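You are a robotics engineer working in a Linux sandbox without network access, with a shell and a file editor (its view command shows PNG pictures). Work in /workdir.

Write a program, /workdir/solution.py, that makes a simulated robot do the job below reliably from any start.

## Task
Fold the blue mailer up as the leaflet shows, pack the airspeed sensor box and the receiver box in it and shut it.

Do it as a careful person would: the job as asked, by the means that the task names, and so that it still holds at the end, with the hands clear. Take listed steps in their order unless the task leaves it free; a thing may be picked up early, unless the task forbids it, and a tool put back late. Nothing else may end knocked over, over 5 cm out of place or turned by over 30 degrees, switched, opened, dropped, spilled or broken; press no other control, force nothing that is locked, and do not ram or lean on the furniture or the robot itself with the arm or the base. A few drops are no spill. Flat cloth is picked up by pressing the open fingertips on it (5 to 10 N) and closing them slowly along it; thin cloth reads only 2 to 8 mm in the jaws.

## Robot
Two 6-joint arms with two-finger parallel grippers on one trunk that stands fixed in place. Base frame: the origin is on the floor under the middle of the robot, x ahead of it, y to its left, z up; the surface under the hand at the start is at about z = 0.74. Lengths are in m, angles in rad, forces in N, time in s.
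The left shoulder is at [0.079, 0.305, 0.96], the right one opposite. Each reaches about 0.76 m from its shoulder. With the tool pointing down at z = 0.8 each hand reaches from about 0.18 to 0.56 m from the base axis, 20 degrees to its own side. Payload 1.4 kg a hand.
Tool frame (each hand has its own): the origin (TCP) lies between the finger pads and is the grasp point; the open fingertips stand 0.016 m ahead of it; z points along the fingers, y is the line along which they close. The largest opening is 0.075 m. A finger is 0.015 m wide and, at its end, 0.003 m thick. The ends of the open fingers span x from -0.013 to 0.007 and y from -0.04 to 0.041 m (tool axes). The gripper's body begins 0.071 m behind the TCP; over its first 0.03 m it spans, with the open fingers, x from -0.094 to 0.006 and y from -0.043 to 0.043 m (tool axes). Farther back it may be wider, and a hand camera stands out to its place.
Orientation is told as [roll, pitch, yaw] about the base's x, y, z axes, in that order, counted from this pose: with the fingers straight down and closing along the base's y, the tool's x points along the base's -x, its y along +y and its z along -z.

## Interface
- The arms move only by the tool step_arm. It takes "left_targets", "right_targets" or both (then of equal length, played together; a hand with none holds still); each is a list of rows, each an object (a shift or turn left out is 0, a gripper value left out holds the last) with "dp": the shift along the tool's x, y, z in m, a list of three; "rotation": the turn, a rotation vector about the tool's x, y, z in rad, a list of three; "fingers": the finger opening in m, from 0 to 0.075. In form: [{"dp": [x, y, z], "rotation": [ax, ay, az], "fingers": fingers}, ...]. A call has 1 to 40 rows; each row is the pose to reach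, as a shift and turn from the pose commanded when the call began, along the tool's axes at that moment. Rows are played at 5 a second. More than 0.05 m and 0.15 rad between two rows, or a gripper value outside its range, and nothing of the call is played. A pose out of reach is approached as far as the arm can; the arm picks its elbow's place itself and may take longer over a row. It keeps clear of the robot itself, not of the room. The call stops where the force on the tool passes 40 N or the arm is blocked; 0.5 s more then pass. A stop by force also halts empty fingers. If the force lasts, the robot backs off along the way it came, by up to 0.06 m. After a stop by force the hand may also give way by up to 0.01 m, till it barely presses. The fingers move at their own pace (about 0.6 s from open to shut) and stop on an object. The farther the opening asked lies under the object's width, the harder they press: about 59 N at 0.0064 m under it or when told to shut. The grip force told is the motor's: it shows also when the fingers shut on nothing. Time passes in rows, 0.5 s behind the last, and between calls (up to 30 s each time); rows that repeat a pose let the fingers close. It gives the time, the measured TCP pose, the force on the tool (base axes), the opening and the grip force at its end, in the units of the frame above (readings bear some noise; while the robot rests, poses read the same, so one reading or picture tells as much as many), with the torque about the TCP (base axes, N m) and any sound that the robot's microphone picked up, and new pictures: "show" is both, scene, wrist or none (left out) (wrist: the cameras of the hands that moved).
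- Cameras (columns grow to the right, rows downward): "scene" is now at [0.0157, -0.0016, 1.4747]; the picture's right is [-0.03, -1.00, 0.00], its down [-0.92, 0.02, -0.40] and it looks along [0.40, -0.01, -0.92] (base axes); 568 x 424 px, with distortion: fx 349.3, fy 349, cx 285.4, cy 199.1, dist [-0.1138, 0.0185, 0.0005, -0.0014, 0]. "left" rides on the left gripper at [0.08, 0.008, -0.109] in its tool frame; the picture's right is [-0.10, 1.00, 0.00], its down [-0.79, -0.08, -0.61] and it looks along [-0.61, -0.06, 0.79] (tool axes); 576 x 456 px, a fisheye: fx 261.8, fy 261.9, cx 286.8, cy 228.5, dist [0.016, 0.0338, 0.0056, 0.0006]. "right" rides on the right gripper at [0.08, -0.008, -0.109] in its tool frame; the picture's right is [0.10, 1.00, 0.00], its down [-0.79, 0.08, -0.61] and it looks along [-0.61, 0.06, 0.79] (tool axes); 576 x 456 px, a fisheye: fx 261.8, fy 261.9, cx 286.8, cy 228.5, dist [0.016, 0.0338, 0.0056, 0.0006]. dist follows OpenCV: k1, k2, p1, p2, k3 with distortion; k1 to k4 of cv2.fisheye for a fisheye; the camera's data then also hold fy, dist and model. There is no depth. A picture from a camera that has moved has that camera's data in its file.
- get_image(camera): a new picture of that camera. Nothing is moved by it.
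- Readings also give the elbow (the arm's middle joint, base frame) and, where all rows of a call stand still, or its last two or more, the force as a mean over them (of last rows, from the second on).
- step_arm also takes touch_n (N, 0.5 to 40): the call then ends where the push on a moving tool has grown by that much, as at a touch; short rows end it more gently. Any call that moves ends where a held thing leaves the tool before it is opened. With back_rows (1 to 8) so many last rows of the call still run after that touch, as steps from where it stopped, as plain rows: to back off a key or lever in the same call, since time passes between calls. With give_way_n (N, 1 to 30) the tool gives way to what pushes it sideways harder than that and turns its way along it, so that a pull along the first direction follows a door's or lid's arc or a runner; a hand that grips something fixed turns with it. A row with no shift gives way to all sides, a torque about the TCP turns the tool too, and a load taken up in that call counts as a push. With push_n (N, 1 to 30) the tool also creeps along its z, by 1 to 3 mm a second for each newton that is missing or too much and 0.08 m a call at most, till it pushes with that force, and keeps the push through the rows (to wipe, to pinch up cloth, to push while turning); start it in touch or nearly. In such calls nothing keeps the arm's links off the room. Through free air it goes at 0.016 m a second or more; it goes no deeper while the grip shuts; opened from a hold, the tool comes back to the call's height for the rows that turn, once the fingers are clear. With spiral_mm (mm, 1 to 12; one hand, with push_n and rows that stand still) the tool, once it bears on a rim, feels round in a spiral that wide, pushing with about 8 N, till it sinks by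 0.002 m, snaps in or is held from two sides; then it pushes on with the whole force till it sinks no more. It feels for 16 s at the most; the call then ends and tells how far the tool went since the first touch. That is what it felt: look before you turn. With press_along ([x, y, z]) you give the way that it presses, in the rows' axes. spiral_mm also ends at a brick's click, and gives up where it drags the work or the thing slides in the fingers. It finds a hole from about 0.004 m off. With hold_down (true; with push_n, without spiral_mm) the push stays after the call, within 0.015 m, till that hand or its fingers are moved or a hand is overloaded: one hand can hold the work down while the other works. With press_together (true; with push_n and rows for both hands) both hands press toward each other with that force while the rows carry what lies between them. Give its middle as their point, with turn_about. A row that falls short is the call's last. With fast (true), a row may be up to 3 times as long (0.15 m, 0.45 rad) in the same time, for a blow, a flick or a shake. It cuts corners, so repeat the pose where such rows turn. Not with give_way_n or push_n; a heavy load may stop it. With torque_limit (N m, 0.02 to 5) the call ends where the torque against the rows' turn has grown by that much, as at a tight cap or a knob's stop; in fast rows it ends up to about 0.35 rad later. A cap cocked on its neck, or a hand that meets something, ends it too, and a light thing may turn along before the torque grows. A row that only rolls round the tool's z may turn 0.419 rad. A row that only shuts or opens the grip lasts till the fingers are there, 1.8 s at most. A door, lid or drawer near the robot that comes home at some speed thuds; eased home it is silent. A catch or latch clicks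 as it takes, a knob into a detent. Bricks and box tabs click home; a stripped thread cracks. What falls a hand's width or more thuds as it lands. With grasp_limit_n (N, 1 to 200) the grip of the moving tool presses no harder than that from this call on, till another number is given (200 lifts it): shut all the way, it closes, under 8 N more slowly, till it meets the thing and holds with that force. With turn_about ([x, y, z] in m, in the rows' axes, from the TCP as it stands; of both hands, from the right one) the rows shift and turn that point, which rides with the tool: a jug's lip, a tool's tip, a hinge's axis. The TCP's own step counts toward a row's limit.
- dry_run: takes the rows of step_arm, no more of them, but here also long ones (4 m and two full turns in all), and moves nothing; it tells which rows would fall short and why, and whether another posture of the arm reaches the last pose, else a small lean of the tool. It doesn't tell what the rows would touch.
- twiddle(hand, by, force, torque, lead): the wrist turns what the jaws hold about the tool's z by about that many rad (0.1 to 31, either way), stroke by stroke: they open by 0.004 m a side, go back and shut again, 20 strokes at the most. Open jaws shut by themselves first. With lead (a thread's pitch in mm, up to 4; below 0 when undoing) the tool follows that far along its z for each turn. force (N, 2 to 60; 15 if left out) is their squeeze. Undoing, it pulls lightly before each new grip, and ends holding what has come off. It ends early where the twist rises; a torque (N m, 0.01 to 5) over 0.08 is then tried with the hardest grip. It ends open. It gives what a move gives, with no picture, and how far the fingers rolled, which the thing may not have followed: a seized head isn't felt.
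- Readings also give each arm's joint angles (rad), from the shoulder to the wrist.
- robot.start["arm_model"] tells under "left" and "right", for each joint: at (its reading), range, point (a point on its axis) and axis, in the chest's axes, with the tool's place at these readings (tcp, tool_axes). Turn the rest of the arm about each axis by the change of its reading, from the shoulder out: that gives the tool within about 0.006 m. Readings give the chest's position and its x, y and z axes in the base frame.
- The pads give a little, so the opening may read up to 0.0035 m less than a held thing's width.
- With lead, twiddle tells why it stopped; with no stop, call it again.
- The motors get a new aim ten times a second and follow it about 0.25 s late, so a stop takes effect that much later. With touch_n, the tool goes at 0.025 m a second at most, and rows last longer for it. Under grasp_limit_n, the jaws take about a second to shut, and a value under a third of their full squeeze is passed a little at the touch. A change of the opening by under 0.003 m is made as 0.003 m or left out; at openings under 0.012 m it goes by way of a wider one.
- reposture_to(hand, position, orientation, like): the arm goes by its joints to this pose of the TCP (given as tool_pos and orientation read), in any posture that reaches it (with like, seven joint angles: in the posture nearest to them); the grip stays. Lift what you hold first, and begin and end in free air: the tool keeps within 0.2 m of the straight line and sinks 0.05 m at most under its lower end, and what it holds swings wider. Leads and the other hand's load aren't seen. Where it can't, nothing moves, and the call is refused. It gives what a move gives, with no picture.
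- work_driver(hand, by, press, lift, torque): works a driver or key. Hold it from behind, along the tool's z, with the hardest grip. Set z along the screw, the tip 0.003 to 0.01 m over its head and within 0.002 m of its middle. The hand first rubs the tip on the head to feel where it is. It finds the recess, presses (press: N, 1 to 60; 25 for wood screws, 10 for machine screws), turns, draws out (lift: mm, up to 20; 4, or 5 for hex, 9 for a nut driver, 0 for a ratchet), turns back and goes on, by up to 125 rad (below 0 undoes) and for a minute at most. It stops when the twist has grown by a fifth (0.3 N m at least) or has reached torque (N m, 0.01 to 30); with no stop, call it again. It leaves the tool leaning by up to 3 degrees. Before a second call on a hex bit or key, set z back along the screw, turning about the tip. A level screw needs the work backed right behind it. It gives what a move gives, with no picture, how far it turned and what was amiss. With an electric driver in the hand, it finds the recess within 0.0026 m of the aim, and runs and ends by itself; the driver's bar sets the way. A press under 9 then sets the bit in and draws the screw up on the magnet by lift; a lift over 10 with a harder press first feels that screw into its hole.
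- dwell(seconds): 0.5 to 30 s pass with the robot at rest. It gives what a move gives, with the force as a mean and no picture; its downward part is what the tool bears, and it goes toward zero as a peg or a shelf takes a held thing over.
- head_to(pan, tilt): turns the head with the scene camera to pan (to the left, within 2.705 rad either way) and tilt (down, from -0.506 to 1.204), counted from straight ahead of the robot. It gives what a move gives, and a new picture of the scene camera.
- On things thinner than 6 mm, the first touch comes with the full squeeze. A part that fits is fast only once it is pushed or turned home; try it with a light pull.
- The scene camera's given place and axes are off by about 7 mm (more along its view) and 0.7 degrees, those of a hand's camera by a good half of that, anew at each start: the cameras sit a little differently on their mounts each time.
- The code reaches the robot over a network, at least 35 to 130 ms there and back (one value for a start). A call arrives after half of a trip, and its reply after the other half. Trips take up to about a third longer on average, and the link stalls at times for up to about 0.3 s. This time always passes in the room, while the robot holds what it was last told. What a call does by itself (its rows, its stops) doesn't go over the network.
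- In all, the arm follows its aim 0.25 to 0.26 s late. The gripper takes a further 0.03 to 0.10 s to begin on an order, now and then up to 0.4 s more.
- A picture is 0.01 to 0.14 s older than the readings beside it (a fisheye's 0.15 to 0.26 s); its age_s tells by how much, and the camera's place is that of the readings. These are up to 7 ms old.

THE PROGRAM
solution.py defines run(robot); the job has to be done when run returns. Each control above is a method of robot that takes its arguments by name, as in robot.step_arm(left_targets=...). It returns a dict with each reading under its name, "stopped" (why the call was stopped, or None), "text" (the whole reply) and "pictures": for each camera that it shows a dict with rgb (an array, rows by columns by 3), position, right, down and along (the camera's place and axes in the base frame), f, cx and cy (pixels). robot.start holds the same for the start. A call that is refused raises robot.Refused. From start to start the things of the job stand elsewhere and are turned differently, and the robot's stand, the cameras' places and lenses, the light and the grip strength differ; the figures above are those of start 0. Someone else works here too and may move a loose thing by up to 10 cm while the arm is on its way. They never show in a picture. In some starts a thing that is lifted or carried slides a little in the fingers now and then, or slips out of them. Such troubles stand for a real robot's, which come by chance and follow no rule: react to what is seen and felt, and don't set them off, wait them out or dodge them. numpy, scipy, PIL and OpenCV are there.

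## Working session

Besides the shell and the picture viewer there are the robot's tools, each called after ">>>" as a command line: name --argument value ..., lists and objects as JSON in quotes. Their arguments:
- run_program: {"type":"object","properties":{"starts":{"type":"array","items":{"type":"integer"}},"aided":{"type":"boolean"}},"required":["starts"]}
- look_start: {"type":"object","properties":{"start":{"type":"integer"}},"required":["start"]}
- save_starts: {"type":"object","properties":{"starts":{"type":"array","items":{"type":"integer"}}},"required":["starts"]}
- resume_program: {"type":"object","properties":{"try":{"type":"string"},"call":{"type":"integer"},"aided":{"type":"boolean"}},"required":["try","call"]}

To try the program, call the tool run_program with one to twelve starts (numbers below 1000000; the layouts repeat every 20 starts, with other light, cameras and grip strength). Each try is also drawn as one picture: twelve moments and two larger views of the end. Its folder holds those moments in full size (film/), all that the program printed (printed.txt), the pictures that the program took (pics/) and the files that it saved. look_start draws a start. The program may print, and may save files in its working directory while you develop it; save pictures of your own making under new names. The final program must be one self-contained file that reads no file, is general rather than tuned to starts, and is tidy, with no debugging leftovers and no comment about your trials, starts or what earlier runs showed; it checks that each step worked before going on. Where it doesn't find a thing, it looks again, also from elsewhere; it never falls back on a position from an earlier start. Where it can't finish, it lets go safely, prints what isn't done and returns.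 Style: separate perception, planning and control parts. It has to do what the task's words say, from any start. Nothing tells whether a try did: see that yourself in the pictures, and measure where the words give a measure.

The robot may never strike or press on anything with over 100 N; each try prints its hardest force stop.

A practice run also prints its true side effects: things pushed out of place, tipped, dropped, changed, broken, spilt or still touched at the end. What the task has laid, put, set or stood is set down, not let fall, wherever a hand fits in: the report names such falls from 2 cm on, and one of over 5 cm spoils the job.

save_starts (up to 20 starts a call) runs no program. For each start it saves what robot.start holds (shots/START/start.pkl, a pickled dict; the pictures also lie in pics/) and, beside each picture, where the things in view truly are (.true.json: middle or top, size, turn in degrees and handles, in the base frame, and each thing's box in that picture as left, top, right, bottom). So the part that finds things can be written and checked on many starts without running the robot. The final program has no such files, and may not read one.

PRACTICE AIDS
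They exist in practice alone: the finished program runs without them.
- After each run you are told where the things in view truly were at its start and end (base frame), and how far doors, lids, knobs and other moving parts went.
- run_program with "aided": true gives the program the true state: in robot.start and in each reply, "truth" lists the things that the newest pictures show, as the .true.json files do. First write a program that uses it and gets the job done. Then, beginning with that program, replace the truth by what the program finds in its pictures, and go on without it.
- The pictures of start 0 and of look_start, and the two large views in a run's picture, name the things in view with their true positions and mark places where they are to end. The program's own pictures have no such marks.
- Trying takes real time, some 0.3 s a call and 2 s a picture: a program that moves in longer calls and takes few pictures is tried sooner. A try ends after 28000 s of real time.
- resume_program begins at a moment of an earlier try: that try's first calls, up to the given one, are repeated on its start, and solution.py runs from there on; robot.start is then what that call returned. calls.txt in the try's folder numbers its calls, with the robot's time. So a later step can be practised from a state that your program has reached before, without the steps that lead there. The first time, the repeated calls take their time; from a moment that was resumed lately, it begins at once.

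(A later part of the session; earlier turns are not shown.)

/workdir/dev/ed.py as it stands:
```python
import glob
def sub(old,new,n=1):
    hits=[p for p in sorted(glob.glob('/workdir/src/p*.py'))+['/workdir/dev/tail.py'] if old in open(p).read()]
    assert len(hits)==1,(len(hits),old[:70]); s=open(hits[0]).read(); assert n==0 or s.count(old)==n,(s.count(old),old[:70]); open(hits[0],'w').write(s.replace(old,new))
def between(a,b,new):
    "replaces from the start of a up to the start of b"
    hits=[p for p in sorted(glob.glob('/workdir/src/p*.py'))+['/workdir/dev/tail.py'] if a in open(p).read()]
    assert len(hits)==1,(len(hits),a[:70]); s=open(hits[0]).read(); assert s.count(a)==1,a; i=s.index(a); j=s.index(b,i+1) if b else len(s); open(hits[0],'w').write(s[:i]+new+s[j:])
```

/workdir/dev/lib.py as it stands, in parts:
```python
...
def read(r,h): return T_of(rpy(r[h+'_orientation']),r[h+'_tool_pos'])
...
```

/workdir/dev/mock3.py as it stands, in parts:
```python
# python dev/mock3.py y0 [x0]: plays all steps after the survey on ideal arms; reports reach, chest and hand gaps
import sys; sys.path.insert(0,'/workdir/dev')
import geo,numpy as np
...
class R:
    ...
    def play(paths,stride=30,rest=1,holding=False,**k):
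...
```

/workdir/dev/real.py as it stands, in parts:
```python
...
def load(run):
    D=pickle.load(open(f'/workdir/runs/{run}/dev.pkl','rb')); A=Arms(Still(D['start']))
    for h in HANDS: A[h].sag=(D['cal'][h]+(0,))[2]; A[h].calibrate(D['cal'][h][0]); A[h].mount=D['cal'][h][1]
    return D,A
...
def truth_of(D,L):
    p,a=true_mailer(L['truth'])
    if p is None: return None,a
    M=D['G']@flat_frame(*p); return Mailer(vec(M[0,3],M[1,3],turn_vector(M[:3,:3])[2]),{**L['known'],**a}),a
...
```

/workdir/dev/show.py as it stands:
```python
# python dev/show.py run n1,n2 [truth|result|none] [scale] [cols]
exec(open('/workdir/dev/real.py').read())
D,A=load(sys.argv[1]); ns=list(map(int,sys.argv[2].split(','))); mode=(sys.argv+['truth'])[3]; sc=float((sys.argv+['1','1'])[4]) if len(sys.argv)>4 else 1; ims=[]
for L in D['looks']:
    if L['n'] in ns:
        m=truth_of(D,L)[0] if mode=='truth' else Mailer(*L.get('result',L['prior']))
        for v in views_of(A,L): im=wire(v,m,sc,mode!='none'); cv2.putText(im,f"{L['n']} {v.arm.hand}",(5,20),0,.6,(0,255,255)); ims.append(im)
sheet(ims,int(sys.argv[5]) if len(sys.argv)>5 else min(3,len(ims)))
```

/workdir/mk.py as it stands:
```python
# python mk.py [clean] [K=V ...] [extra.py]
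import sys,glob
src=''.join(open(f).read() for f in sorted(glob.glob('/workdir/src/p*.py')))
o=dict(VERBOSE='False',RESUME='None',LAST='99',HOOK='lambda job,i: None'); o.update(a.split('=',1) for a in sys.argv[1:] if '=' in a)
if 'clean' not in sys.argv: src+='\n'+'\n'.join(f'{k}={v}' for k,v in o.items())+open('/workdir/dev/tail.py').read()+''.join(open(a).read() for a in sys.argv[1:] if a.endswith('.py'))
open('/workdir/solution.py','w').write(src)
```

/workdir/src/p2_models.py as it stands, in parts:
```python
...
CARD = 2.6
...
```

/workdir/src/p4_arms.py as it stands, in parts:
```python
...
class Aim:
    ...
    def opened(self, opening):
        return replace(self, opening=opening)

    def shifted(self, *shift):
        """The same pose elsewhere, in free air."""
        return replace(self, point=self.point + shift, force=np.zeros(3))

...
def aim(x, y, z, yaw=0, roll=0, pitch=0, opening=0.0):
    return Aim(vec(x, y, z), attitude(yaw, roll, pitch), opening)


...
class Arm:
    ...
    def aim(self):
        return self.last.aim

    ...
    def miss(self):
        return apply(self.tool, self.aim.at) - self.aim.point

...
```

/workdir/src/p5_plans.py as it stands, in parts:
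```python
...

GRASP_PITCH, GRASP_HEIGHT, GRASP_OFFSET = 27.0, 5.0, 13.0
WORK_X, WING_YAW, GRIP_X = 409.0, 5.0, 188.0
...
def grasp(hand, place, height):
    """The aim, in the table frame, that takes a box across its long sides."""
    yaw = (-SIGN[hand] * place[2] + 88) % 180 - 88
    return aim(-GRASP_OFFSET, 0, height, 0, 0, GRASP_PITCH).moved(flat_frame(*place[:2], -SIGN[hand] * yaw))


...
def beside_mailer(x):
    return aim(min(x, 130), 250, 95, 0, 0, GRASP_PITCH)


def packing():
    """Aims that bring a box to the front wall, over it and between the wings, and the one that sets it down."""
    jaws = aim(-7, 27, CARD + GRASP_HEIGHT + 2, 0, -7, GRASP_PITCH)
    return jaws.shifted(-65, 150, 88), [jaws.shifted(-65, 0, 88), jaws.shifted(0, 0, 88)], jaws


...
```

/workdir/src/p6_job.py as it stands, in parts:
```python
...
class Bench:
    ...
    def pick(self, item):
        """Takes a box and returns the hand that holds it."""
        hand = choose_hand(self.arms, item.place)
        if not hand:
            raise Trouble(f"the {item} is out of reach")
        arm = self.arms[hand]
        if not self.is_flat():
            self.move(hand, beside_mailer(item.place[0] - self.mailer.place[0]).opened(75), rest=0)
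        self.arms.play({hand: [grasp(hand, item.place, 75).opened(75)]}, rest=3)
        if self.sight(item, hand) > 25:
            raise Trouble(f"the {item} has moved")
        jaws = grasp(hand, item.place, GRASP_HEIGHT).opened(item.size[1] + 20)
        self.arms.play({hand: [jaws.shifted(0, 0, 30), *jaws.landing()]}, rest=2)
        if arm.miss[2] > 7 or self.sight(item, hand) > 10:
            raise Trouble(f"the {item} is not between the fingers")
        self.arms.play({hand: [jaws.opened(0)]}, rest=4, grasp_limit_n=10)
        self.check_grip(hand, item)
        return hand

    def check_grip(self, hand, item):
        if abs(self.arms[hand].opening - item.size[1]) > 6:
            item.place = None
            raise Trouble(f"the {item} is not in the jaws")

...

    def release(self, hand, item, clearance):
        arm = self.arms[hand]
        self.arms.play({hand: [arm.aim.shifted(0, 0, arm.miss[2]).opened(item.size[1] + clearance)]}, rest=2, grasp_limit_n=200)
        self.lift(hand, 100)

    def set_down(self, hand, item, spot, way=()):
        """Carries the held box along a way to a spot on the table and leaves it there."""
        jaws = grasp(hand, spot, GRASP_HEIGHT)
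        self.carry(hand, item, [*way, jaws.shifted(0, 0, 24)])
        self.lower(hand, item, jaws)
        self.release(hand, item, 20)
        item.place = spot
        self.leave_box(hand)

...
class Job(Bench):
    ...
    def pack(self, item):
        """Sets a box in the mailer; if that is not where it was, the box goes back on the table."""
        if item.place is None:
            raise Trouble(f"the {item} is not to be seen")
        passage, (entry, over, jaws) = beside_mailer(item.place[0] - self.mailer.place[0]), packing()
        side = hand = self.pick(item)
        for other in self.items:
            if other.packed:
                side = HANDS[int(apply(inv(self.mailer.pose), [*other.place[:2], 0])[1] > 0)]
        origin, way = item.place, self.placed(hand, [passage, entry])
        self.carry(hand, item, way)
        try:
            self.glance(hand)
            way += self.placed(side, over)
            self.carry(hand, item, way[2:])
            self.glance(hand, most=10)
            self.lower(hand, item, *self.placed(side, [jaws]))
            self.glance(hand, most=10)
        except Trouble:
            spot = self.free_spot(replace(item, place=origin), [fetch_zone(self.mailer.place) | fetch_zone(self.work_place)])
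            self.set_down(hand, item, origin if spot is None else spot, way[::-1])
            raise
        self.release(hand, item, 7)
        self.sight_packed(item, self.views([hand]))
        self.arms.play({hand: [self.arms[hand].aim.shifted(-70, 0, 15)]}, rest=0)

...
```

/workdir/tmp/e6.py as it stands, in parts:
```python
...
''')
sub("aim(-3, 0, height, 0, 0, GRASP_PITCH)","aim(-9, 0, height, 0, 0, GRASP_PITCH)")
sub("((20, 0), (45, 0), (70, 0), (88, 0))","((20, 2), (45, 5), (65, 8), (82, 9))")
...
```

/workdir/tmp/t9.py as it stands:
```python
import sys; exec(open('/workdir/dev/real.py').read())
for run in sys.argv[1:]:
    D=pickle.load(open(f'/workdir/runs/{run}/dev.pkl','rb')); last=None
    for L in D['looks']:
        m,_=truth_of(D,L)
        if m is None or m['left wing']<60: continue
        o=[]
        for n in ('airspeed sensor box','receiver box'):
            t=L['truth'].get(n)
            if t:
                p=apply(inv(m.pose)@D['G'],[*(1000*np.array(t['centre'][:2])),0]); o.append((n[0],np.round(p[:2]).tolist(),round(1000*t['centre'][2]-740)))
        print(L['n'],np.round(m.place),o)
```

```bash
cd /workdir && cat > tmp/e3.py <<'E'
import sys; sys.path.insert(0,'/workdir/dev')
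from ed import *
sub("GRASP_PITCH, GRASP_HEIGHT, GRASP_OFFSET = 27.0, 5.0, 13.0","GRASP_PITCH, GRASP_HEIGHT = 27.0, 3.0")
sub("aim(-GRASP_OFFSET, 0, height, 0, 0, GRASP_PITCH)","aim(-2, 0, height, 0, 0, GRASP_PITCH)")
sub("return aim(min(x, 130), 250, 95, 0, 0, GRASP_PITCH)","return aim(min(x, 130), 250, 105, 0, 0, GRASP_PITCH)")
sub('''    jaws = aim(-7, 27, CARD + GRASP_HEIGHT + 2, 0, -7, GRASP_PITCH)
    return jaws.shifted(-65, 150, 88), [jaws.shifted(-65, 0, 88), jaws.shifted(0, 0, 88)], jaws''','''    jaws = aim(2, 27, CARD + GRASP_HEIGHT + 4, 0, -7, GRASP_PITCH + 4)
    return jaws.shifted(-65, 150, 100), [jaws.shifted(-65, 0, 100), jaws.shifted(0, 0, 100)], jaws''')
sub("rest=4, grasp_limit_n=10)","rest=4, grasp_limit_n=20)")
sub("if abs(self.arms[hand].opening - item.size[1]) > 6:","if min(abs(self.arms[hand].opening - item.size[1:])) > 6:")
sub('''    def release(self, hand, item, clearance):
        arm = self.arms[hand]
        self.arms.play({hand: [arm.aim.shifted(0, 0, arm.miss[2]).opened(item.size[1] + clearance)]}''','''    def release(self, hand, clearance):
        arm = self.arms[hand]
        self.arms.play({hand: [arm.aim.shifted(0, 0, arm.miss[2]).opened(arm.opening + clearance)]}''')
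sub("self.release(hand, item, 20)","self.release(hand, 20)")
sub("self.release(hand, item, 7)","self.release(hand, 8)")
E
python tmp/e3.py; python mk.py "RESUME=('108_start45',383)" VERBOSE=True && python dev/mock3.py -100,0,66 | grep -v "fold_\|pry"; python dev/mock3.py 0 396 | grep -v "fold_\|pry"
```

```text
time 928
0.0 13 shut_lid [] {'elbow': (49, 'l')} 
time 928
66.0 5 straighten_walls ['left'] {'elbow': (49, 'l')} 
time 929
0.0 13 shut_lid [] {'chest': (6, 'r')} 
time 928
```

>>> resume_program --try "108_start45" --call 383 --aided true

```text
start 45: the program ran to its end; ended at 950 s after 54 calls; force stops 0; side effects: none; picture: runs/112_start45/film.png
truly, at the start (base frame, m): blue mailer middle [0.263, 0.073, 0.741], turned -114.0 degrees; airspeed sensor box middle [0.463, 0.262, 0.749], turned -119.0 degrees; blue mailer inside top [0.267, 0.071, 0.743], turned -114.0 degrees; receiver box middle [0.35, -0.213, 0.749], turned 40.0 degrees; blue mailer right back ear middle [0.295, -0.067, 0.741], turned to 0.0 degrees (shut 90.0, open 0.0); blue mailer right outer wall middle [0.212, -0.041, 0.741], turned to -0.0 degrees (shut 90.0, open 0.0); blue mailer right wall top middle [0.198, -0.073, 0.741], turned to 0.0 degrees (shut 90.0, open 0.0); blue mailer right inner wall middle [0.184, -0.104, 0.741], turned to 0.0 degrees (shut 90.0, open 0.0); blue mailer left outer wall middle [0.315, 0.187, 0.741], turned to -0.0 degrees (shut 90.0, open 0.0); blue mailer right lid wing middle [0.38, -0.095, 0.741], turned to 0.0 degrees (shut 90.0, open 0.0); blue mailer left wall top middle [0.329, 0.219, 0.741], turned to 0.0 degrees (shut 90.0, open 0.0); blue mailer back wall middle [0.344, 0.037, 0.741], turned to -0.0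 degrees (shut 90.0, open 0.0); blue mailer left front ear middle [0.232, 0.213, 0.741], turned to -0.0 degrees (shut 90.0, open 0.0); blue mailer left inner wall middle [0.343, 0.25, 0.741], turned to 0.0 degrees (shut 90.0, open 0.0); blue mailer right front ear middle [0.137, 0.004, 0.741], turned to -0.0 degrees (shut 90.0, open 0.0); blue mailer left back ear middle [0.39, 0.142, 0.741], turned to 0.0 degrees (shut 90.0, open 0.0)
truly, at the end (base frame, m): blue mailer right wall top middle [0.424, -0.08, 0.805], turned to 80.4 degrees (shut 90.0, open 0.0); blue mailer left wall top middle [0.426, 0.101, 0.805], turned to 80.3 degrees (shut 90.0, open 0.0); blue mailer right outer wall middle [0.424, -0.083, 0.773], turned to 89.6 degrees (shut 90.0, open 0.0); blue mailer right inner wall middle [0.424, -0.076, 0.775], turned to 98.8 degrees (shut 90.0, open 0.0); blue mailer left outer wall middle [0.426, 0.104, 0.773], turned to 89.6 degrees (shut 90.0, open 0.0); blue mailer left inner wall middle [0.426, 0.097, 0.775], turned to 99.0 degrees (shut 90.0, open 0.0); blue mailer lid middle [0.426, 0.01, 0.802], turned to 91.2 degrees (shut 90.0, open 0.0); blue mailer front wall middle [0.368, 0.011, 0.773], turned to 89.2 degrees (shut 90.0, open 0.0); battery pack middle [0.307, -0.365, 0.75], turned -86.0 degrees; autopilot middle [0.412, -0.365, 0.748], turned -180.0 degrees; trailing edge strip middle [0.317, 0.412, 0.76], turned 0.0 degrees; satellite antenna middle [0.502, -0.365, 0.773], turned -90.0 degrees; antenna holder middle [0.502, -0.365, 0.75], turned -90.0 degrees; leading edge strip middle [0.317, 0.475, 0.765], turned 0.0 degrees; strip holder middle [0.317, 0.48, 0.75], turned -90.0 degrees; mailer leaflet middle [0.671, 0.026, 0.873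], turned -90.0 degrees
truly, parts that move: blue mailer right back ear turns from 90 (shut) to 0 (open) degrees: 0 at the start, 0 to 0 on the way, 0 at the end; blue mailer right outer wall turns from 90 (shut) to 0 (open) degrees: -0 at the start, -0 to 89.6 on the way, 89.6 at the end; blue mailer right wall top turns from 90 (shut) to 0 (open) degrees: 0 at the start, 0 to 80.4 on the way, 80.4 at the end; blue mailer right inner wall turns from 90 (shut) to 0 (open) degrees: 0 at the start, 0 to 98.9 on the way, 98.8 at the end; blue mailer left outer wall turns from 90 (shut) to 0 (open) degrees: -0 at the start, -0 to 89.6 on the way, 89.6 at the end; blue mailer right lid wing turns from 90 (shut) to 0 (open) degrees: 0 at the start, 0 to 98.6 on the way, 98.5 at the end; blue mailer left wall top turns from 90 (shut) to 0 (open) degrees: 0 at the start, 0 to 80.3 on the way, 80.3 at the end; blue mailer back wall turns from 90 (shut) to 0 (open) degrees: -0 at the start, -0 to 91.2 on the way, 91.2 at the end
  look 391 
  look 393 
  look 396 
  look 407 
pack yellow @383 (416 12 1) 
  look 421 
fold_tuck @407 (418 12 -0) L=1 T=40
  look 424 
  look 437 
shut_lid @421 (425 12 -1) L=91 T=86
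DONE 437 t950
```

```bash
cd /workdir && python dev/tr.py 112_start45 383 403 | cut -c1-150; python tmp/t9.py 112_start45 | tail -8; python dev/show.py 112_start45 391,393,396,399 result 1 2; cat > tmp/t11.py <<'E'
import sys; exec(open('/workdir/dev/real.py').read())
for run in sys.argv[1:]:
  for d in sorted(glob.glob(f'/workdir/runs/{run}*')):
    D=pickle.load(open(d+'/dev.pkl','rb')); o=[]
    for L in D['looks']:
        if L['step'].startswith('pack') and 'result' in L and len(L['shots'])==1:
            m,_=truth_of(D,L)
            if m: o.append(f"{L['n']}{np.round(L['result'][0]-m.place,1)}")
    print(d[-11:],' '.join(o))
E
python tmp/t11.py 112
```

```text
-- pack yellow
384 t846 r[540 -236 105] m[-1 -0 -2] w75 | (418 13 1.0)  lP=80 lW=96 lO=90 lI=99 rW=99 rP=80 rO=90 rI=99 F=90
385 t848 r[534 -228 75] m[-1 -0 -1] w75 |   
387 t851 r[536 -228 3] m[1 0 1] w62 |   L=-1 B=89
389 t854 r[536 -228 3] m[1 -0 1] w41 g16 |   
390 t859 r[356 -166 110] m[-1 -1 -1] w41 g16 |   T=-1
392 t862 r[420 -14 110] m[2 0 -0] w41 g16 |   rFE=90
394 t865 r[420 -15 19] m[-1 -0 -1] w41 g17 |   
395 t867 r[420 -15 10] m[-1 1 3] f[0 0 -1] w41 g17 |   
397 t868 r[420 -15 13] m[-1 -1 0] w49 |   
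398 t870 r[420 -15 113] m[2 1 -0] w49 |   
400 t871 r[350 -15 128] m[0 -0 -2] w49 |   
401 t874 l[345 176 140] m[-1 1 -2] w75 r[349 -153 140] m[3 2 0] w75 |   
402 t877 l[467 203 142] m[0 0 -0] w75 r[471 -177 142] m[-0 1 -1] w75 |   
399 [418.  14.   1.] [('a', [-0.0, 30.0], 12), ('r', [-0.0, -29.0], 12)]
404 [418.  13.   1.] [('a', [-0.0, 30.0], 12), ('r', [-0.0, -29.0], 12)]
407 [418.  14.   1.] [('a', [-0.0, 30.0], 12), ('r', [-0.0, -29.0], 12)]
418 [420.  12.  -0.] [('a', [-1.0, 30.0], 12), ('r', [-1.0, -30.0], 12)]
421 [420.  12.  -0.] [('a', [-2.0, 30.0], 12), ('r', [-1.0, -30.0], 12)]
424 [420.  12.  -0.] [('a', [-2.0, 30.0], 12), ('r', [-1.0, -30.0], 12)]
434 [426.  12.  -0.] [('a', [-3.0, 30.0], 12), ('r', [-3.0, -29.0], 12)]
437 [426.  12.  -0.] [('a', [-3.0, 30.0], 12), ('r', [-3.0, -29.0], 12)]
112_start45 391[ 0.3 -0.3 -0.1] 393[ 0.4 -2.  -0.3] 396[-0.7 -1.2 -0.3]
```

View /workdir/tmp/a.png

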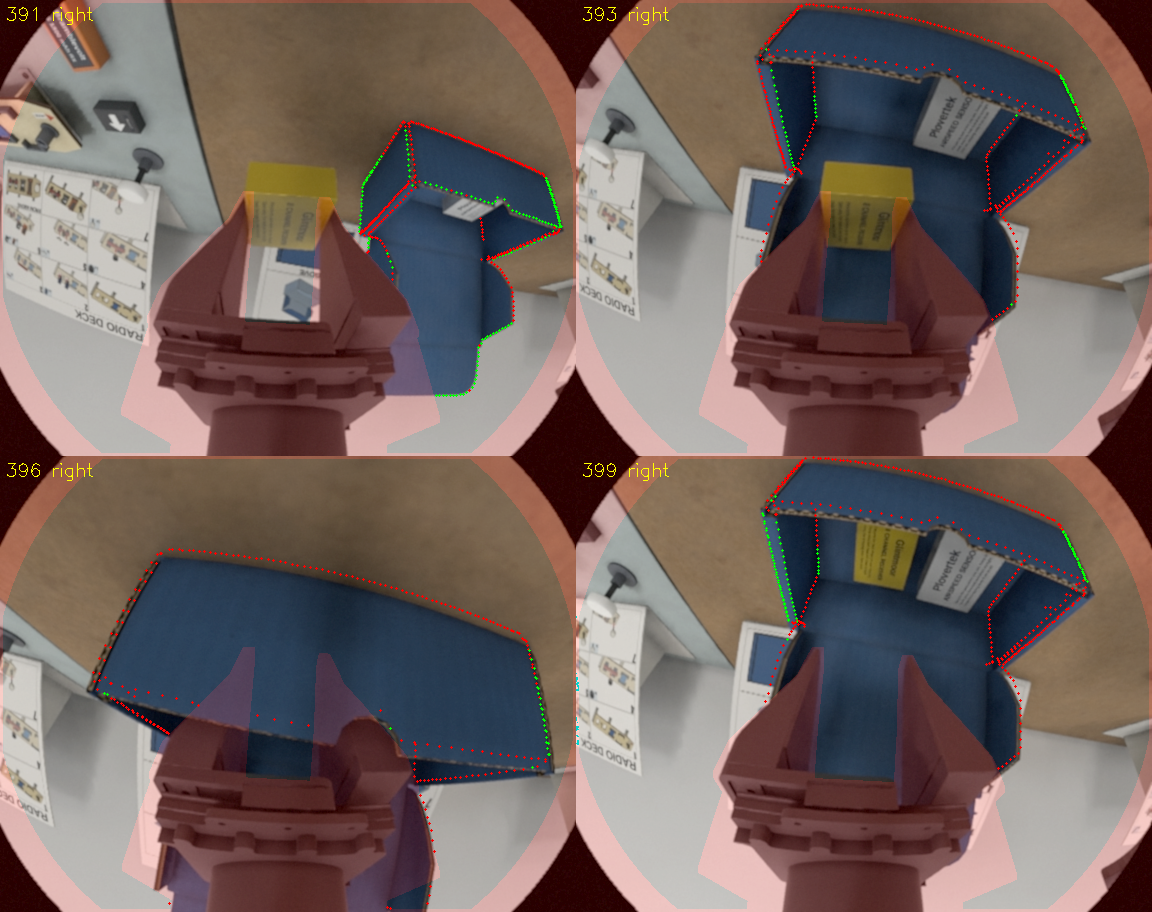

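```bash
cd /workdir && python - <<'E'
import sys; sys.path.insert(0,'/workdir/dev')
from ed import *
sub("aim(-2, 0, height, 0, 0, GRASP_PITCH)","aim(-3, 0, height, 0, 0, GRASP_PITCH)")
sub("jaws = aim(2, 27, CARD","jaws = aim(3, 27, CARD")
E
python mk.py
```

```text
(no output)
```

>>> run_program --starts '[48,49,50,51,52,53,54,55,56,57,58,59]' --aided true

```text
start 48: the program ran to its end; ended at 976 s after 440 calls; force stops 0; side effects: none; picture: runs/113_start48/film.png
truly, at the start (base frame, m): blue mailer middle [0.273, 0.013, 0.741], turned -97.0 degrees; airspeed sensor box middle [0.512, 0.215, 0.749], turned 42.0 degrees; blue mailer inside top [0.277, 0.013, 0.743], turned -97.0 degrees; receiver box middle [0.42, -0.215, 0.749], turned 17.0 degrees; carbon tube middle [0.317, 0.512, 0.759], turned 0.0 degrees; spruce stringer middle [0.317, 0.472, 0.758], turned 0.0 degrees; leading edge strip middle [0.317, 0.425, 0.765], turned 0.0 degrees; blue mailer right back ear middle [0.345, -0.112, 0.741], turned to 0.0 degrees (shut 90.0, open 0.0); blue mailer right lid wing middle [0.433, -0.113, 0.741], turned to 0.0 degrees (shut 90.0, open 0.0); strip holder middle [0.317, 0.43, 0.75], turned -90.0 degrees; blue mailer right wall top middle [0.253, -0.145, 0.741], turned to 0.0 degrees (shut 90.0, open 0.0); blue mailer right inner wall middle [0.249, -0.179, 0.741], turned to 0.0 degrees (shut 90.0, open 0.0); blue mailer right outer wall middle [0.257, -0.111, 0.741], turned to -0.0 degrees (shut 90.0, open 0.0); trailing edge strip middle [0.317, 0.362, 0.76], turned 0.0 degrees; blue mailer back wall middle [0.361, 0.002, 0.741], turned to -0.0 degrees (shut 90.0, open 0.0); blue mailer lid middle [0.446, -0.009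, 0.741], turned to -0.0 degrees (shut 90.0, open 0.0)
truly, at the end (base frame, m): blue mailer left wall top middle [0.411, 0.091, 0.805], turned to 79.4 degrees (shut 90.0, open 0.0); blue mailer right wall top middle [0.418, -0.089, 0.805], turned to 80.5 degrees (shut 90.0, open 0.0); blue mailer left outer wall middle [0.411, 0.094, 0.773], turned to 89.7 degrees (shut 90.0, open 0.0); blue mailer right outer wall middle [0.418, -0.092, 0.773], turned to 89.6 degrees (shut 90.0, open 0.0); blue mailer left inner wall middle [0.411, 0.087, 0.775], turned to 99.9 degrees (shut 90.0, open 0.0); blue mailer right inner wall middle [0.418, -0.085, 0.775], turned to 98.8 degrees (shut 90.0, open 0.0); blue mailer lid middle [0.415, 0.001, 0.802], turned to 91.2 degrees (shut 90.0, open 0.0); blue mailer front wall middle [0.357, -0.001, 0.773], turned to 89.2 degrees (shut 90.0, open 0.0); trailing edge strip middle [0.317, 0.362, 0.76], turned 0.0 degrees; battery pack middle [0.307, -0.415, 0.75], turned -86.0 degrees; leading edge strip middle [0.317, 0.425, 0.765], turned 0.0 degrees; autopilot middle [0.412, -0.415, 0.748], turned -180.0 degrees; strip holder middle [0.317, 0.43, 0.75], turned -90.0 degrees; spruce stringer middle [0.317, 0.472, 0.758], turned 0.0 degrees; carbon tube middle [0.317, 0.512, 0.759], turned 0.0 degrees; mailer leaflet middle [0.674, -0.004, 0.873], turned -91.0 degrees
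truly, parts that move: blue mailer right back ear turns from 90 (shut) to 0 (open) degrees: 0 at the start, -13.7 to 156.2 on the way, 89.5 at the end; blue mailer right lid wing turns from 90 (shut) to 0 (open) degrees: 0 at the start, 0 to 165.6 on the way, 99.3 at the end; blue mailer right wall top turns from 90 (shut) to 0 (open) degrees: 0 at the start, -0.2 to 99.1 on the way, 80.5 at the end; blue mailer right inner wall turns from 90 (shut) to 0 (open) degrees: 0 at the start, 0 to 106.6 on the way, 98.8 at the end; blue mailer right outer wall turns from 90 (shut) to 0 (open) degrees: -0 at the start, -9.9 to 90.5 on the way, 89.6 at the end; blue mailer back wall turns from 90 (shut) to 0 (open) degrees: -0 at the start, -0 to 91.2 on the way, 91.2 at the end; blue mailer lid turns from 90 (shut) to 0 (open) degrees: -0 at the start, -7.1 to 91.2 on the way, 91.2 at the end; blue mailer left wall top turns from 90 (shut) to 0 (open) degrees: 0 at the start, 0 to 91.6 on the way, 79.4 at the end
survey @0 (274 13 -7) 
drag_mailer @36 (268 8 1) 
drag_mailer @42 (268 1 4) 
set_aside white @48 (268 2 4) 
set_aside yellow @61 (268 2 4) 
pry_wing @74 (268 1 4) lW=11
fold_back_wall @87 (410 -1 3) lW=-1 B=84 L=1 F=33
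fold_front_wall @135 (411 -1 3) B=82 F=85
fold_ears right @163 (411 -1 3) B=73 F=78 rBE=94 rFE=99
fold_ears left @189 (411 -1 3) B=75 F=76 lBE=93 lFE=99
straighten_walls left @215 (410 -1 4) B=84 F=85
  look 273  TRUE rFE=80 EST rFE=98
fold_side left @233 (406 3 2) B=88 F=88 lO=90
fold_side right @273 (405 1 4) rO=90
fold_wing left @311 (406 0 3) lW=96 L=-2
fold_wing right @336 (406 1 3) L=-2 rW=99
pack white @362 (406 0 3) 
pack yellow @386 (406 0 3) 
fold_tuck @410 (406 -1 2) L=2 T=41
  look 440  TRUE T=88 EST T=97
shut_lid @424 (414 0 2) L=91 T=88
DONE 440 t976

start 49: the program ran to its end; ended at 944 s after 445 calls; force stops 0; side effects: none; picture: runs/113_start49/film.png
truly, at the start (base frame, m): blue mailer middle [0.315, -0.036, 0.741], turned -68.0 degrees; airspeed sensor box middle [0.467, 0.218, 0.749], turned -48.0 degrees; blue mailer inside top [0.319, -0.035, 0.743], turned -68.0 degrees; receiver box middle [0.572, -0.236, 0.749], turned -75.0 degrees; carbon tube middle [0.367, 0.462, 0.759], turned 0.0 degrees; spruce stringer middle [0.367, 0.422, 0.758], turned 0.0 degrees; leading edge strip middle [0.367, 0.375, 0.765], turned 0.0 degrees; battery pack middle [0.357, -0.465, 0.75], turned -86.0 degrees; strip holder middle [0.367, 0.38, 0.75], turned -90.0 degrees; trailing edge strip middle [0.367, 0.312, 0.76], turned 0.0 degrees; clamp bar middle [0.337, -0.615, 0.746], turned -90.0 degrees; autopilot middle [0.462, -0.465, 0.748], turned -180.0 degrees; satellite antenna middle [0.552, -0.465, 0.773], turned -90.0 degrees; peg strip middle [0.337, -0.765, 0.749], turned -90.0 degrees; blue mailer right inner wall middle [0.387, -0.217, 0.741], turned to 0.0 degrees (shut 90.0, open 0.0); antenna holder middle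 [0.552, -0.465, 0.75], turned -90.0 degrees
truly, at the end (base frame, m): blue mailer right wall top middle [0.426, -0.127, 0.805], turned to 80.3 degrees (shut 90.0, open 0.0); blue mailer left wall top middle [0.412, 0.053, 0.805], turned to 79.9 degrees (shut 90.0, open 0.0); blue mailer right outer wall middle [0.426, -0.131, 0.773], turned to 89.6 degrees (shut 90.0, open 0.0); blue mailer left outer wall middle [0.412, 0.056, 0.773], turned to 89.6 degrees (shut 90.0, open 0.0); blue mailer right inner wall middle [0.425, -0.123, 0.775], turned to 98.9 degrees (shut 90.0, open 0.0); blue mailer left inner wall middle [0.413, 0.049, 0.775], turned to 99.3 degrees (shut 90.0, open 0.0); blue mailer lid middle [0.419, -0.037, 0.802], turned to 91.2 degrees (shut 90.0, open 0.0); blue mailer front wall middle [0.362, -0.041, 0.773], turned to 89.2 degrees (shut 90.0, open 0.0); trailing edge strip middle [0.367, 0.312, 0.76], turned 0.0 degrees; blue mailer back wall middle [0.475, -0.033, 0.773], turned to 91.2 degrees (shut 90.0, open 0.0); leading edge strip middle [0.367, 0.375, 0.765], turned 0.0 degrees; battery pack middle [0.357, -0.465, 0.75], turned -86.0 degrees; strip holder middle [0.367, 0.38, 0.75], turned -90.0 degrees; autopilot middle [0.462, -0.465, 0.748], turned -180.0 degrees; spruce stringer middle [0.367, 0.422, 0.758], turned 0.0 degrees; satellite antenna middle [0.552, -0.465, 0.773], turned -90.0 degrees
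truly, parts that move: blue mailer right inner wall turns from 90 (shut) to 0 (open) degrees: 0 at the start, 0 to 106.9 on the way, 98.9 at the end; blue mailer right outer wall turns from 90 (shut) to 0 (open) degrees: -0 at the start, -7.5 to 90.5 on the way, 89.6 at the end; blue mailer right front ear turns from 90 (shut) to 0 (open) degrees: -0 at the start, -12 to 164 on the way, 89.5 at the end; blue mailer right wall top turns from 90 (shut) to 0 (open) degrees: 0 at the start, -0.2 to 99 on the way, 80.3 at the end; blue mailer left back ear turns from 90 (shut) to 0 (open) degrees: 0 at the start, -14.4 to 156.1 on the way, 89.5 at the end; blue mailer left inner wall turns from 90 (shut) to 0 (open) degrees: 0 at the start, 0 to 110 on the way, 99.3 at the end; blue mailer left wall top turns from 90 (shut) to 0 (open) degrees: 0 at the start, -0.1 to 90.9 on the way, 79.9 at the end; blue mailer left outer wall turns from 90 (shut) to 0 (open) degrees: -0 at the start, -0 to 91.1 on the way, 89.6 at the end
survey @0 (315 -36 22) 
drag_mailer @36 (275 -49 10) 
drag_mailer @42 (268 -48 5) 
set_aside white @48 (267 -48 5) 
set_aside yellow @61 (267 -48 5) 
pry_wing @74 (268 -48 5) lW=9
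fold_back_wall @87 (412 -43 3) lW=-0 B=84 L=1 F=34
fold_front_wall @135 (413 -43 3) B=84 F=83
fold_ears right @163 (413 -43 3) B=75 F=76 rBE=94 rFE=99
fold_ears left @189 (413 -43 3) B=75 F=78 lBE=94 lFE=98
straighten_walls left @215 (413 -43 4) B=83 F=84
  look 278  TRUE rFE=84 EST rFE=96
fold_side left @233 (410 -40 3) B=87 F=89 lO=90
fold_side right @278 (409 -40 4) rO=90
fold_wing left @316 (410 -41 4) lW=97 L=-1
fold_wing right @341 (410 -41 4) L=-1 rW=99
pack white @367 (409 -41 4) 
pack yellow @391 (409 -41 4) 
fold_tuck @415 (411 -38 4) L=4 T=43
shut_lid @429 (419 -37 4) L=87 T=108
DONE 445 t944

start 50: the program ran to its end; ended at 1021 s after 480 calls; force stops 0; side effects: none; picture: runs/113_start50/film.png
truly, at the start (base frame, m): blue mailer middle [0.247, -0.039, 0.741], turned -82.0 degrees; airspeed sensor box middle [0.432, 0.213, 0.749], turned 91.0 degrees; blue mailer inside top [0.251, -0.039, 0.743], turned -82.0 degrees; receiver box middle [0.446, -0.272, 0.749], turned 84.0 degrees; blue mailer right inner wall middle [0.275, -0.231, 0.741], turned to 0.0 degrees (shut 90.0, open 0.0); blue mailer right wall top middle [0.27, -0.197, 0.741], turned to 0.0 degrees (shut 90.0, open 0.0); blue mailer right outer wall middle [0.265, -0.163, 0.741], turned to -0.0 degrees (shut 90.0, open 0.0); blue mailer right back ear middle [0.349, -0.141, 0.741], turned to 0.0 degrees (shut 90.0, open 0.0); blue mailer left outer wall middle [0.229, 0.084, 0.741], turned to -0.0 degrees (shut 90.0, open 0.0); blue mailer left back ear middle [0.316, 0.087, 0.741], turned to 0.0 degrees (shut 90.0, open 0.0); blue mailer left wall top middle [0.224, 0.119, 0.741], turned to 0.0 degrees (shut 90.0, open 0.0); blue mailer right lid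 wing middle [0.435, -0.118, 0.741], turned to 0.0 degrees (shut 90.0, open 0.0); blue mailer right front ear middle [0.178, -0.165, 0.741], turned to -0.0 degrees (shut 90.0, open 0.0); blue mailer left inner wall middle [0.219, 0.153, 0.741], turned to 0.0 degrees (shut 90.0, open 0.0); blue mailer back wall middle [0.334, -0.027, 0.741], turned to -0.0 degrees (shut 90.0, open 0.0); blue mailer left front ear middle [0.145, 0.062, 0.741], turned to -0.0 degrees (shut 90.0, open 0.0)
truly, at the end (base frame, m): blue mailer left wall top middle [0.418, 0.06, 0.805], turned to 79.3 degrees (shut 90.0, open 0.0); blue mailer right wall top middle [0.431, -0.119, 0.805], turned to 80.6 degrees (shut 90.0, open 0.0); blue mailer left outer wall middle [0.417, 0.064, 0.773], turned to 89.7 degrees (shut 90.0, open 0.0); blue mailer right outer wall middle [0.431, -0.123, 0.773], turned to 89.6 degrees (shut 90.0, open 0.0); blue mailer left inner wall middle [0.418, 0.057, 0.775], turned to 99.9 degrees (shut 90.0, open 0.0); blue mailer right inner wall middle [0.431, -0.116, 0.775], turned to 98.6 degrees (shut 90.0, open 0.0); blue mailer lid middle [0.425, -0.03, 0.802], turned to 91.2 degrees (shut 90.0, open 0.0); blue mailer front wall middle [0.368, -0.034, 0.773], turned to 89.2 degrees (shut 90.0, open 0.0); trailing edge strip middle [0.317, 0.312, 0.76], turned 0.0 degrees; leading edge strip middle [0.317, 0.375, 0.765], turned 0.0 degrees; strip holder middle [0.317, 0.38, 0.75], turned -90.0 degrees; battery pack middle [0.307, -0.465, 0.75], turned -86.0 degrees; autopilot middle [0.412, -0.465, 0.748], turned -180.0 degrees; satellite antenna middle [0.502, -0.465, 0.773], turned -90.0 degrees; spruce stringer middle [0.317, 0.422, 0.758], turned 0.0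 degrees; antenna holder middle [0.502, -0.465, 0.75], turned -90.0 degrees
truly, parts that move: blue mailer right inner wall turns from 90 (shut) to 0 (open) degrees: 0 at the start, 0 to 106.7 on the way, 98.6 at the end; blue mailer right wall top turns from 90 (shut) to 0 (open) degrees: 0 at the start, -0.2 to 98.6 on the way, 80.6 at the end; blue mailer right outer wall turns from 90 (shut) to 0 (open) degrees: -0 at the start, -9.4 to 90.5 on the way, 89.6 at the end; blue mailer right back ear turns from 90 (shut) to 0 (open) degrees: 0 at the start, -13.9 to 158.4 on the way, 89.5 at the end; blue mailer left outer wall turns from 90 (shut) to 0 (open) degrees: -0 at the start, -0 to 91.1 on the way, 89.7 at the end; blue mailer left back ear turns from 90 (shut) to 0 (open) degrees: 0 at the start, -13.9 to 153.9 on the way, 89.5 at the end; blue mailer left wall top turns from 90 (shut) to 0 (open) degrees: 0 at the start, 0 to 86.5 on the way, 79.3 at the end; blue mailer right lid wing turns from 90 (shut) to 0 (open) degrees: 0 at the start, 0 to 164.9 on the way, 98.8 at the end
survey @0 (248 -39 8) 
drag_mailer @36 (276 -35 7) 
set_aside white @42 (275 -35 7) 
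set_aside yellow @55 (275 -35 7) 
pry_wing @68 (275 -36 7) lW=11
fold_back_wall @81 (410 -35 2) lW=0 B=84 L=1 F=34
fold_front_wall @129 (412 -35 2) B=84 F=83
fold_ears right @157 (411 -34 2) B=75 F=78 rBE=95 rFE=98
fold_ears left @183 (411 -35 2) B=73 F=76 lBE=92 lFE=99
straighten_walls left @209 (411 -35 3) B=84 F=83
fold_side left @227 (411 -33 2) B=87 F=88 lO=90
fold_side right @267 (410 -33 3) rO=90
  look 307  PLACE-ERR[8.6 1.9 1.4]
  look 311  PLACE-ERR[8.4 2.2 1.4]
fold wing (left): the mailer does not keep its place
fold_wing left @305 (410 -34 3) lW=0 L=-2 T=1 rW=0
fold_wing left @322 (410 -34 3) lW=98 L=-2
fold_wing right @347 (410 -34 3) L=-2 rW=99
  look 386  PLACE-ERR[  5.5 -10.3   0.6]
pack (airspeed sensor box): the mailer has moved
pack white @373 (410 -34 3) lW=98 L=-2 T=-1 rW=99
pack white @402 (410 -34 3) 
pack yellow @426 (410 -34 3) 
fold_tuck @450 (413 -31 4) L=1 T=38
shut_lid @464 (424 -29 4) L=91 T=85
DONE 480 t1021

start 51: the program ran to its end; ended at 902 s after 422 calls; force stops 0; side effects: none; picture: runs/113_start51/film.png
truly, at the start (base frame, m): blue mailer middle [0.281, -0.11, 0.741], turned -106.0 degrees; airspeed sensor box middle [0.466, 0.136, 0.749], turned -101.0 degrees; blue mailer inside top [0.285, -0.112, 0.743], turned -106.0 degrees; receiver box middle [0.516, -0.346, 0.749], turned -24.0 degrees; carbon tube middle [0.317, 0.412, 0.759], turned 0.0 degrees; spruce stringer middle [0.317, 0.372, 0.758], turned 0.0 degrees; leading edge strip middle [0.317, 0.325, 0.765], turned 0.0 degrees; strip holder middle [0.317, 0.33, 0.75], turned -90.0 degrees; trailing edge strip middle [0.317, 0.262, 0.76], turned 0.0 degrees; battery pack middle [0.307, -0.515, 0.75], turned -86.0 degrees; clamp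 bar middle [0.287, -0.665, 0.746], turned -90.0 degrees; autopilot middle [0.412, -0.515, 0.748], turned -180.0 degrees; blue mailer right inner wall middle [0.227, -0.297, 0.741], turned to 0.0 degrees (shut 90.0, open 0.0); blue mailer right wall top middle [0.237, -0.264, 0.741], turned to 0.0 degrees (shut 90.0, open 0.0); satellite antenna middle [0.502, -0.515, 0.773], turned -90.0 degrees; blue mailer right outer wall middle [0.247, -0.23, 0.741], turned to -0.0 degrees (shut 90.0, open 0.0)
truly, at the end (base frame, m): blue mailer right wall top middle [0.425, -0.094, 0.805], turned to 81.1 degrees (shut 90.0, open 0.0); blue mailer left wall top middle [0.426, 0.086, 0.805], turned to 79.8 degrees (shut 90.0, open 0.0); blue mailer right outer wall middle [0.425, -0.098, 0.773], turned to 89.6 degrees (shut 90.0, open 0.0); blue mailer left outer wall middle [0.426, 0.089, 0.773], turned to 89.6 degrees (shut 90.0, open 0.0); blue mailer right inner wall middle [0.425, -0.09, 0.775], turned to 98.2 degrees (shut 90.0, open 0.0); trailing edge strip middle [0.317, 0.263, 0.76], turned 0.0 degrees; blue mailer left inner wall middle [0.426, 0.082, 0.775], turned to 99.4 degrees (shut 90.0, open 0.0); leading edge strip middle [0.317, 0.325, 0.765], turned 0.0 degrees; blue mailer lid middle [0.425, -0.004, 0.802], turned to 91.2 degrees (shut 90.0, open 0.0); blue mailer front wall middle [0.368, -0.004, 0.773], turned to 89.2 degrees (shut 90.0, open 0.0); strip holder middle [0.317, 0.33, 0.75], turned -90.0 degrees; spruce stringer middle [0.317, 0.372, 0.758], turned 0.0 degrees; carbon tube middle [0.317, 0.412, 0.759], turned 0.0 degrees; mailer leaflet middle [0.684, -0.113, 0.873], turned -90.0 degrees; battery pack middle [0.307, -0.515, 0.75], turned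 -86.0 degrees; autopilot middle [0.412, -0.515, 0.748], turned -180.0 degrees
truly, parts that move: blue mailer right inner wall turns from 90 (shut) to 0 (open) degrees: 0 at the start, 0 to 109.5 on the way, 98.2 at the end; blue mailer right wall top turns from 90 (shut) to 0 (open) degrees: 0 at the start, -0.2 to 99.1 on the way, 81.1 at the end; blue mailer right outer wall turns from 90 (shut) to 0 (open) degrees: -0 at the start, -7.4 to 90.5 on the way, 89.6 at the end; blue mailer back wall turns from 90 (shut) to 0 (open) degrees: -0 at the start, -0 to 91.2 on the way, 91.2 at the end; blue mailer right back ear turns from 90 (shut) to 0 (open) degrees: 0 at the start, -13.1 to 158.1 on the way, 89.5 at the end; blue mailer left inner wall turns from 90 (shut) to 0 (open) degrees: 0 at the start, 0 to 109.5 on the way, 99.4 at the end; blue mailer lid turns from 90 (shut) to 0 (open) degrees: -0 at the start, -7.6 to 91.2 on the way, 91.2 at the end; blue mailer right lid wing turns from 90 (shut) to 0 (open) degrees: 0 at the start, 0 to 167.4 on the way, 100.3 at the end
survey @0 (281 -110 -16) 
set_aside white @36 (281 -111 -16) 
drag_mailer @49 (270 -15 3) 
pry_wing @55 (270 -15 3) lW=10
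fold_back_wall @68 (417 -13 -1) lW=1 B=83 L=1 F=34
fold_front_wall @116 (418 -13 -1) B=82 F=85
fold_ears right @144 (417 -13 -1) B=75 F=78 rBE=95 rFE=100
fold_ears left @170 (418 -13 -1) B=74 F=75 lBE=93 lFE=97
straighten_walls left @196 (418 -13 -0) B=82 F=85
  look 254  TRUE rFE=81 EST rFE=97
fold_side left @214 (413 -7 -2) B=87 F=87 lO=90
fold_side right @254 (411 -8 -1) rO=90
fold_wing left @293 (412 -8 -1) lW=97 L=-1
fold_wing right @318 (411 -7 -1) L=-1 rW=100
pack white @344 (411 -7 -1) 
pack yellow @368 (412 -7 -1) 
fold_tuck @392 (415 -5 -1) L=5 T=35
shut_lid @406 (424 -4 -0) L=92 T=85
DONE 422 t902

start 52: the program ran to its end; ended at 979 s after 473 calls; force stops 0; side effects: none; picture: runs/113_start52/film.png
truly, at the start (base frame, m): blue mailer middle [0.314, -0.046, 0.741], turned -128.0 degrees; airspeed sensor box middle [0.536, 0.044, 0.749], turned 97.0 degrees; blue mailer inside top [0.317, -0.048, 0.743], turned -128.0 degrees; receiver box middle [0.479, -0.325, 0.749], turned -4.0 degrees; carbon tube middle [0.367, 0.462, 0.759], turned 0.0 degrees; spruce stringer middle [0.367, 0.422, 0.758], turned 0.0 degrees; leading edge strip middle [0.367, 0.375, 0.765], turned 0.0 degrees; strip holder middle [0.367, 0.38, 0.75], turned -90.0 degrees; clamp bar middle [0.337, -0.615, 0.746], turned -90.0 degrees; trailing edge strip middle [0.367, 0.312, 0.76], turned 0.0 degrees; battery pack middle [0.357, -0.465, 0.75], turned -86.0 degrees; peg strip middle [0.337, -0.765, 0.749], turned -90.0 degrees; autopilot middle [0.462, -0.465, 0.748], turned -180.0 degrees; satellite antenna middle [0.552, -0.465, 0.773], turned -90.0 degrees; tail servo middle [0.437, -0.87, 0.762], turned 0.0 degrees; antenna holder middle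 [0.552, -0.465, 0.75], turned -90.0 degrees
truly, at the end (base frame, m): blue mailer right wall top middle [0.428, -0.143, 0.805], turned to 80.6 degrees (shut 90.0, open 0.0); blue mailer left wall top middle [0.414, 0.037, 0.805], turned to 79.6 degrees (shut 90.0, open 0.0); blue mailer right outer wall middle [0.429, -0.146, 0.773], turned to 89.6 degrees (shut 90.0, open 0.0); blue mailer left outer wall middle [0.414, 0.04, 0.773], turned to 89.7 degrees (shut 90.0, open 0.0); blue mailer right inner wall middle [0.428, -0.139, 0.775], turned to 98.7 degrees (shut 90.0, open 0.0); blue mailer left inner wall middle [0.415, 0.033, 0.775], turned to 99.7 degrees (shut 90.0, open 0.0); blue mailer lid middle [0.422, -0.053, 0.802], turned to 91.2 degrees (shut 90.0, open 0.0); blue mailer front wall middle [0.365, -0.058, 0.773], turned to 89.2 degrees (shut 90.0, open 0.0); trailing edge strip middle [0.367, 0.312, 0.76], turned 0.0 degrees; battery pack middle [0.357, -0.465, 0.75], turned -86.0 degrees; autopilot middle [0.462, -0.465, 0.748], turned -180.0 degrees; leading edge strip middle [0.367, 0.375, 0.765], turned 0.0 degrees; strip holder middle [0.367, 0.38, 0.75], turned -90.0 degrees; satellite antenna middle [0.552, -0.465, 0.773], turned -90.0 degrees; antenna holder middle [0.552, -0.465, 0.75], turned -90.0 degrees; carbon tube middle [0.367, 0.462, 0.759], turned 0.0 degrees
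truly, parts that move: blue mailer left front ear turns from 90 (shut) to 0 (open) degrees: -0 at the start, -13.4 to 161.9 on the way, 89.5 at the end; blue mailer right back ear turns from 90 (shut) to 0 (open) degrees: 0 at the start, -12.7 to 157.3 on the way, 89.5 at the end; blue mailer back wall turns from 90 (shut) to 0 (open) degrees: -0 at the start, -0 to 91.2 on the way, 91.2 at the end; blue mailer right outer wall turns from 90 (shut) to 0 (open) degrees: -0 at the start, -7.2 to 90.4 on the way, 89.6 at the end; blue mailer right lid wing turns from 90 (shut) to 0 (open) degrees: 0 at the start, 0 to 163.8 on the way, 98.1 at the end; blue mailer left inner wall turns from 90 (shut) to 0 (open) degrees: 0 at the start, 0 to 113.1 on the way, 99.7 at the end; blue mailer left wall top turns from 90 (shut) to 0 (open) degrees: 0 at the start, 0 to 91 on the way, 79.6 at the end; blue mailer right wall top turns from 90 (shut) to 0 (open) degrees: 0 at the start, -0.2 to 98.9 on the way, 80.6 at the end
survey @0 (316 -45 -37) 
set aside (airspeed sensor box): the airspeed sensor box is not between the fingers
set_aside white @36 (315 -46 -37) F=1 B=-0 L=-0 T=-1 lW=0 rW=0
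drag_mailer @47 (279 -16 -13) 
drag_mailer @53 (278 -31 -3) 
drag_mailer @59 (271 -44 2) 
set_aside white @65 (271 -44 2) 
set_aside yellow @78 (271 -44 2) 
pry_wing @91 (271 -45 2) lW=11
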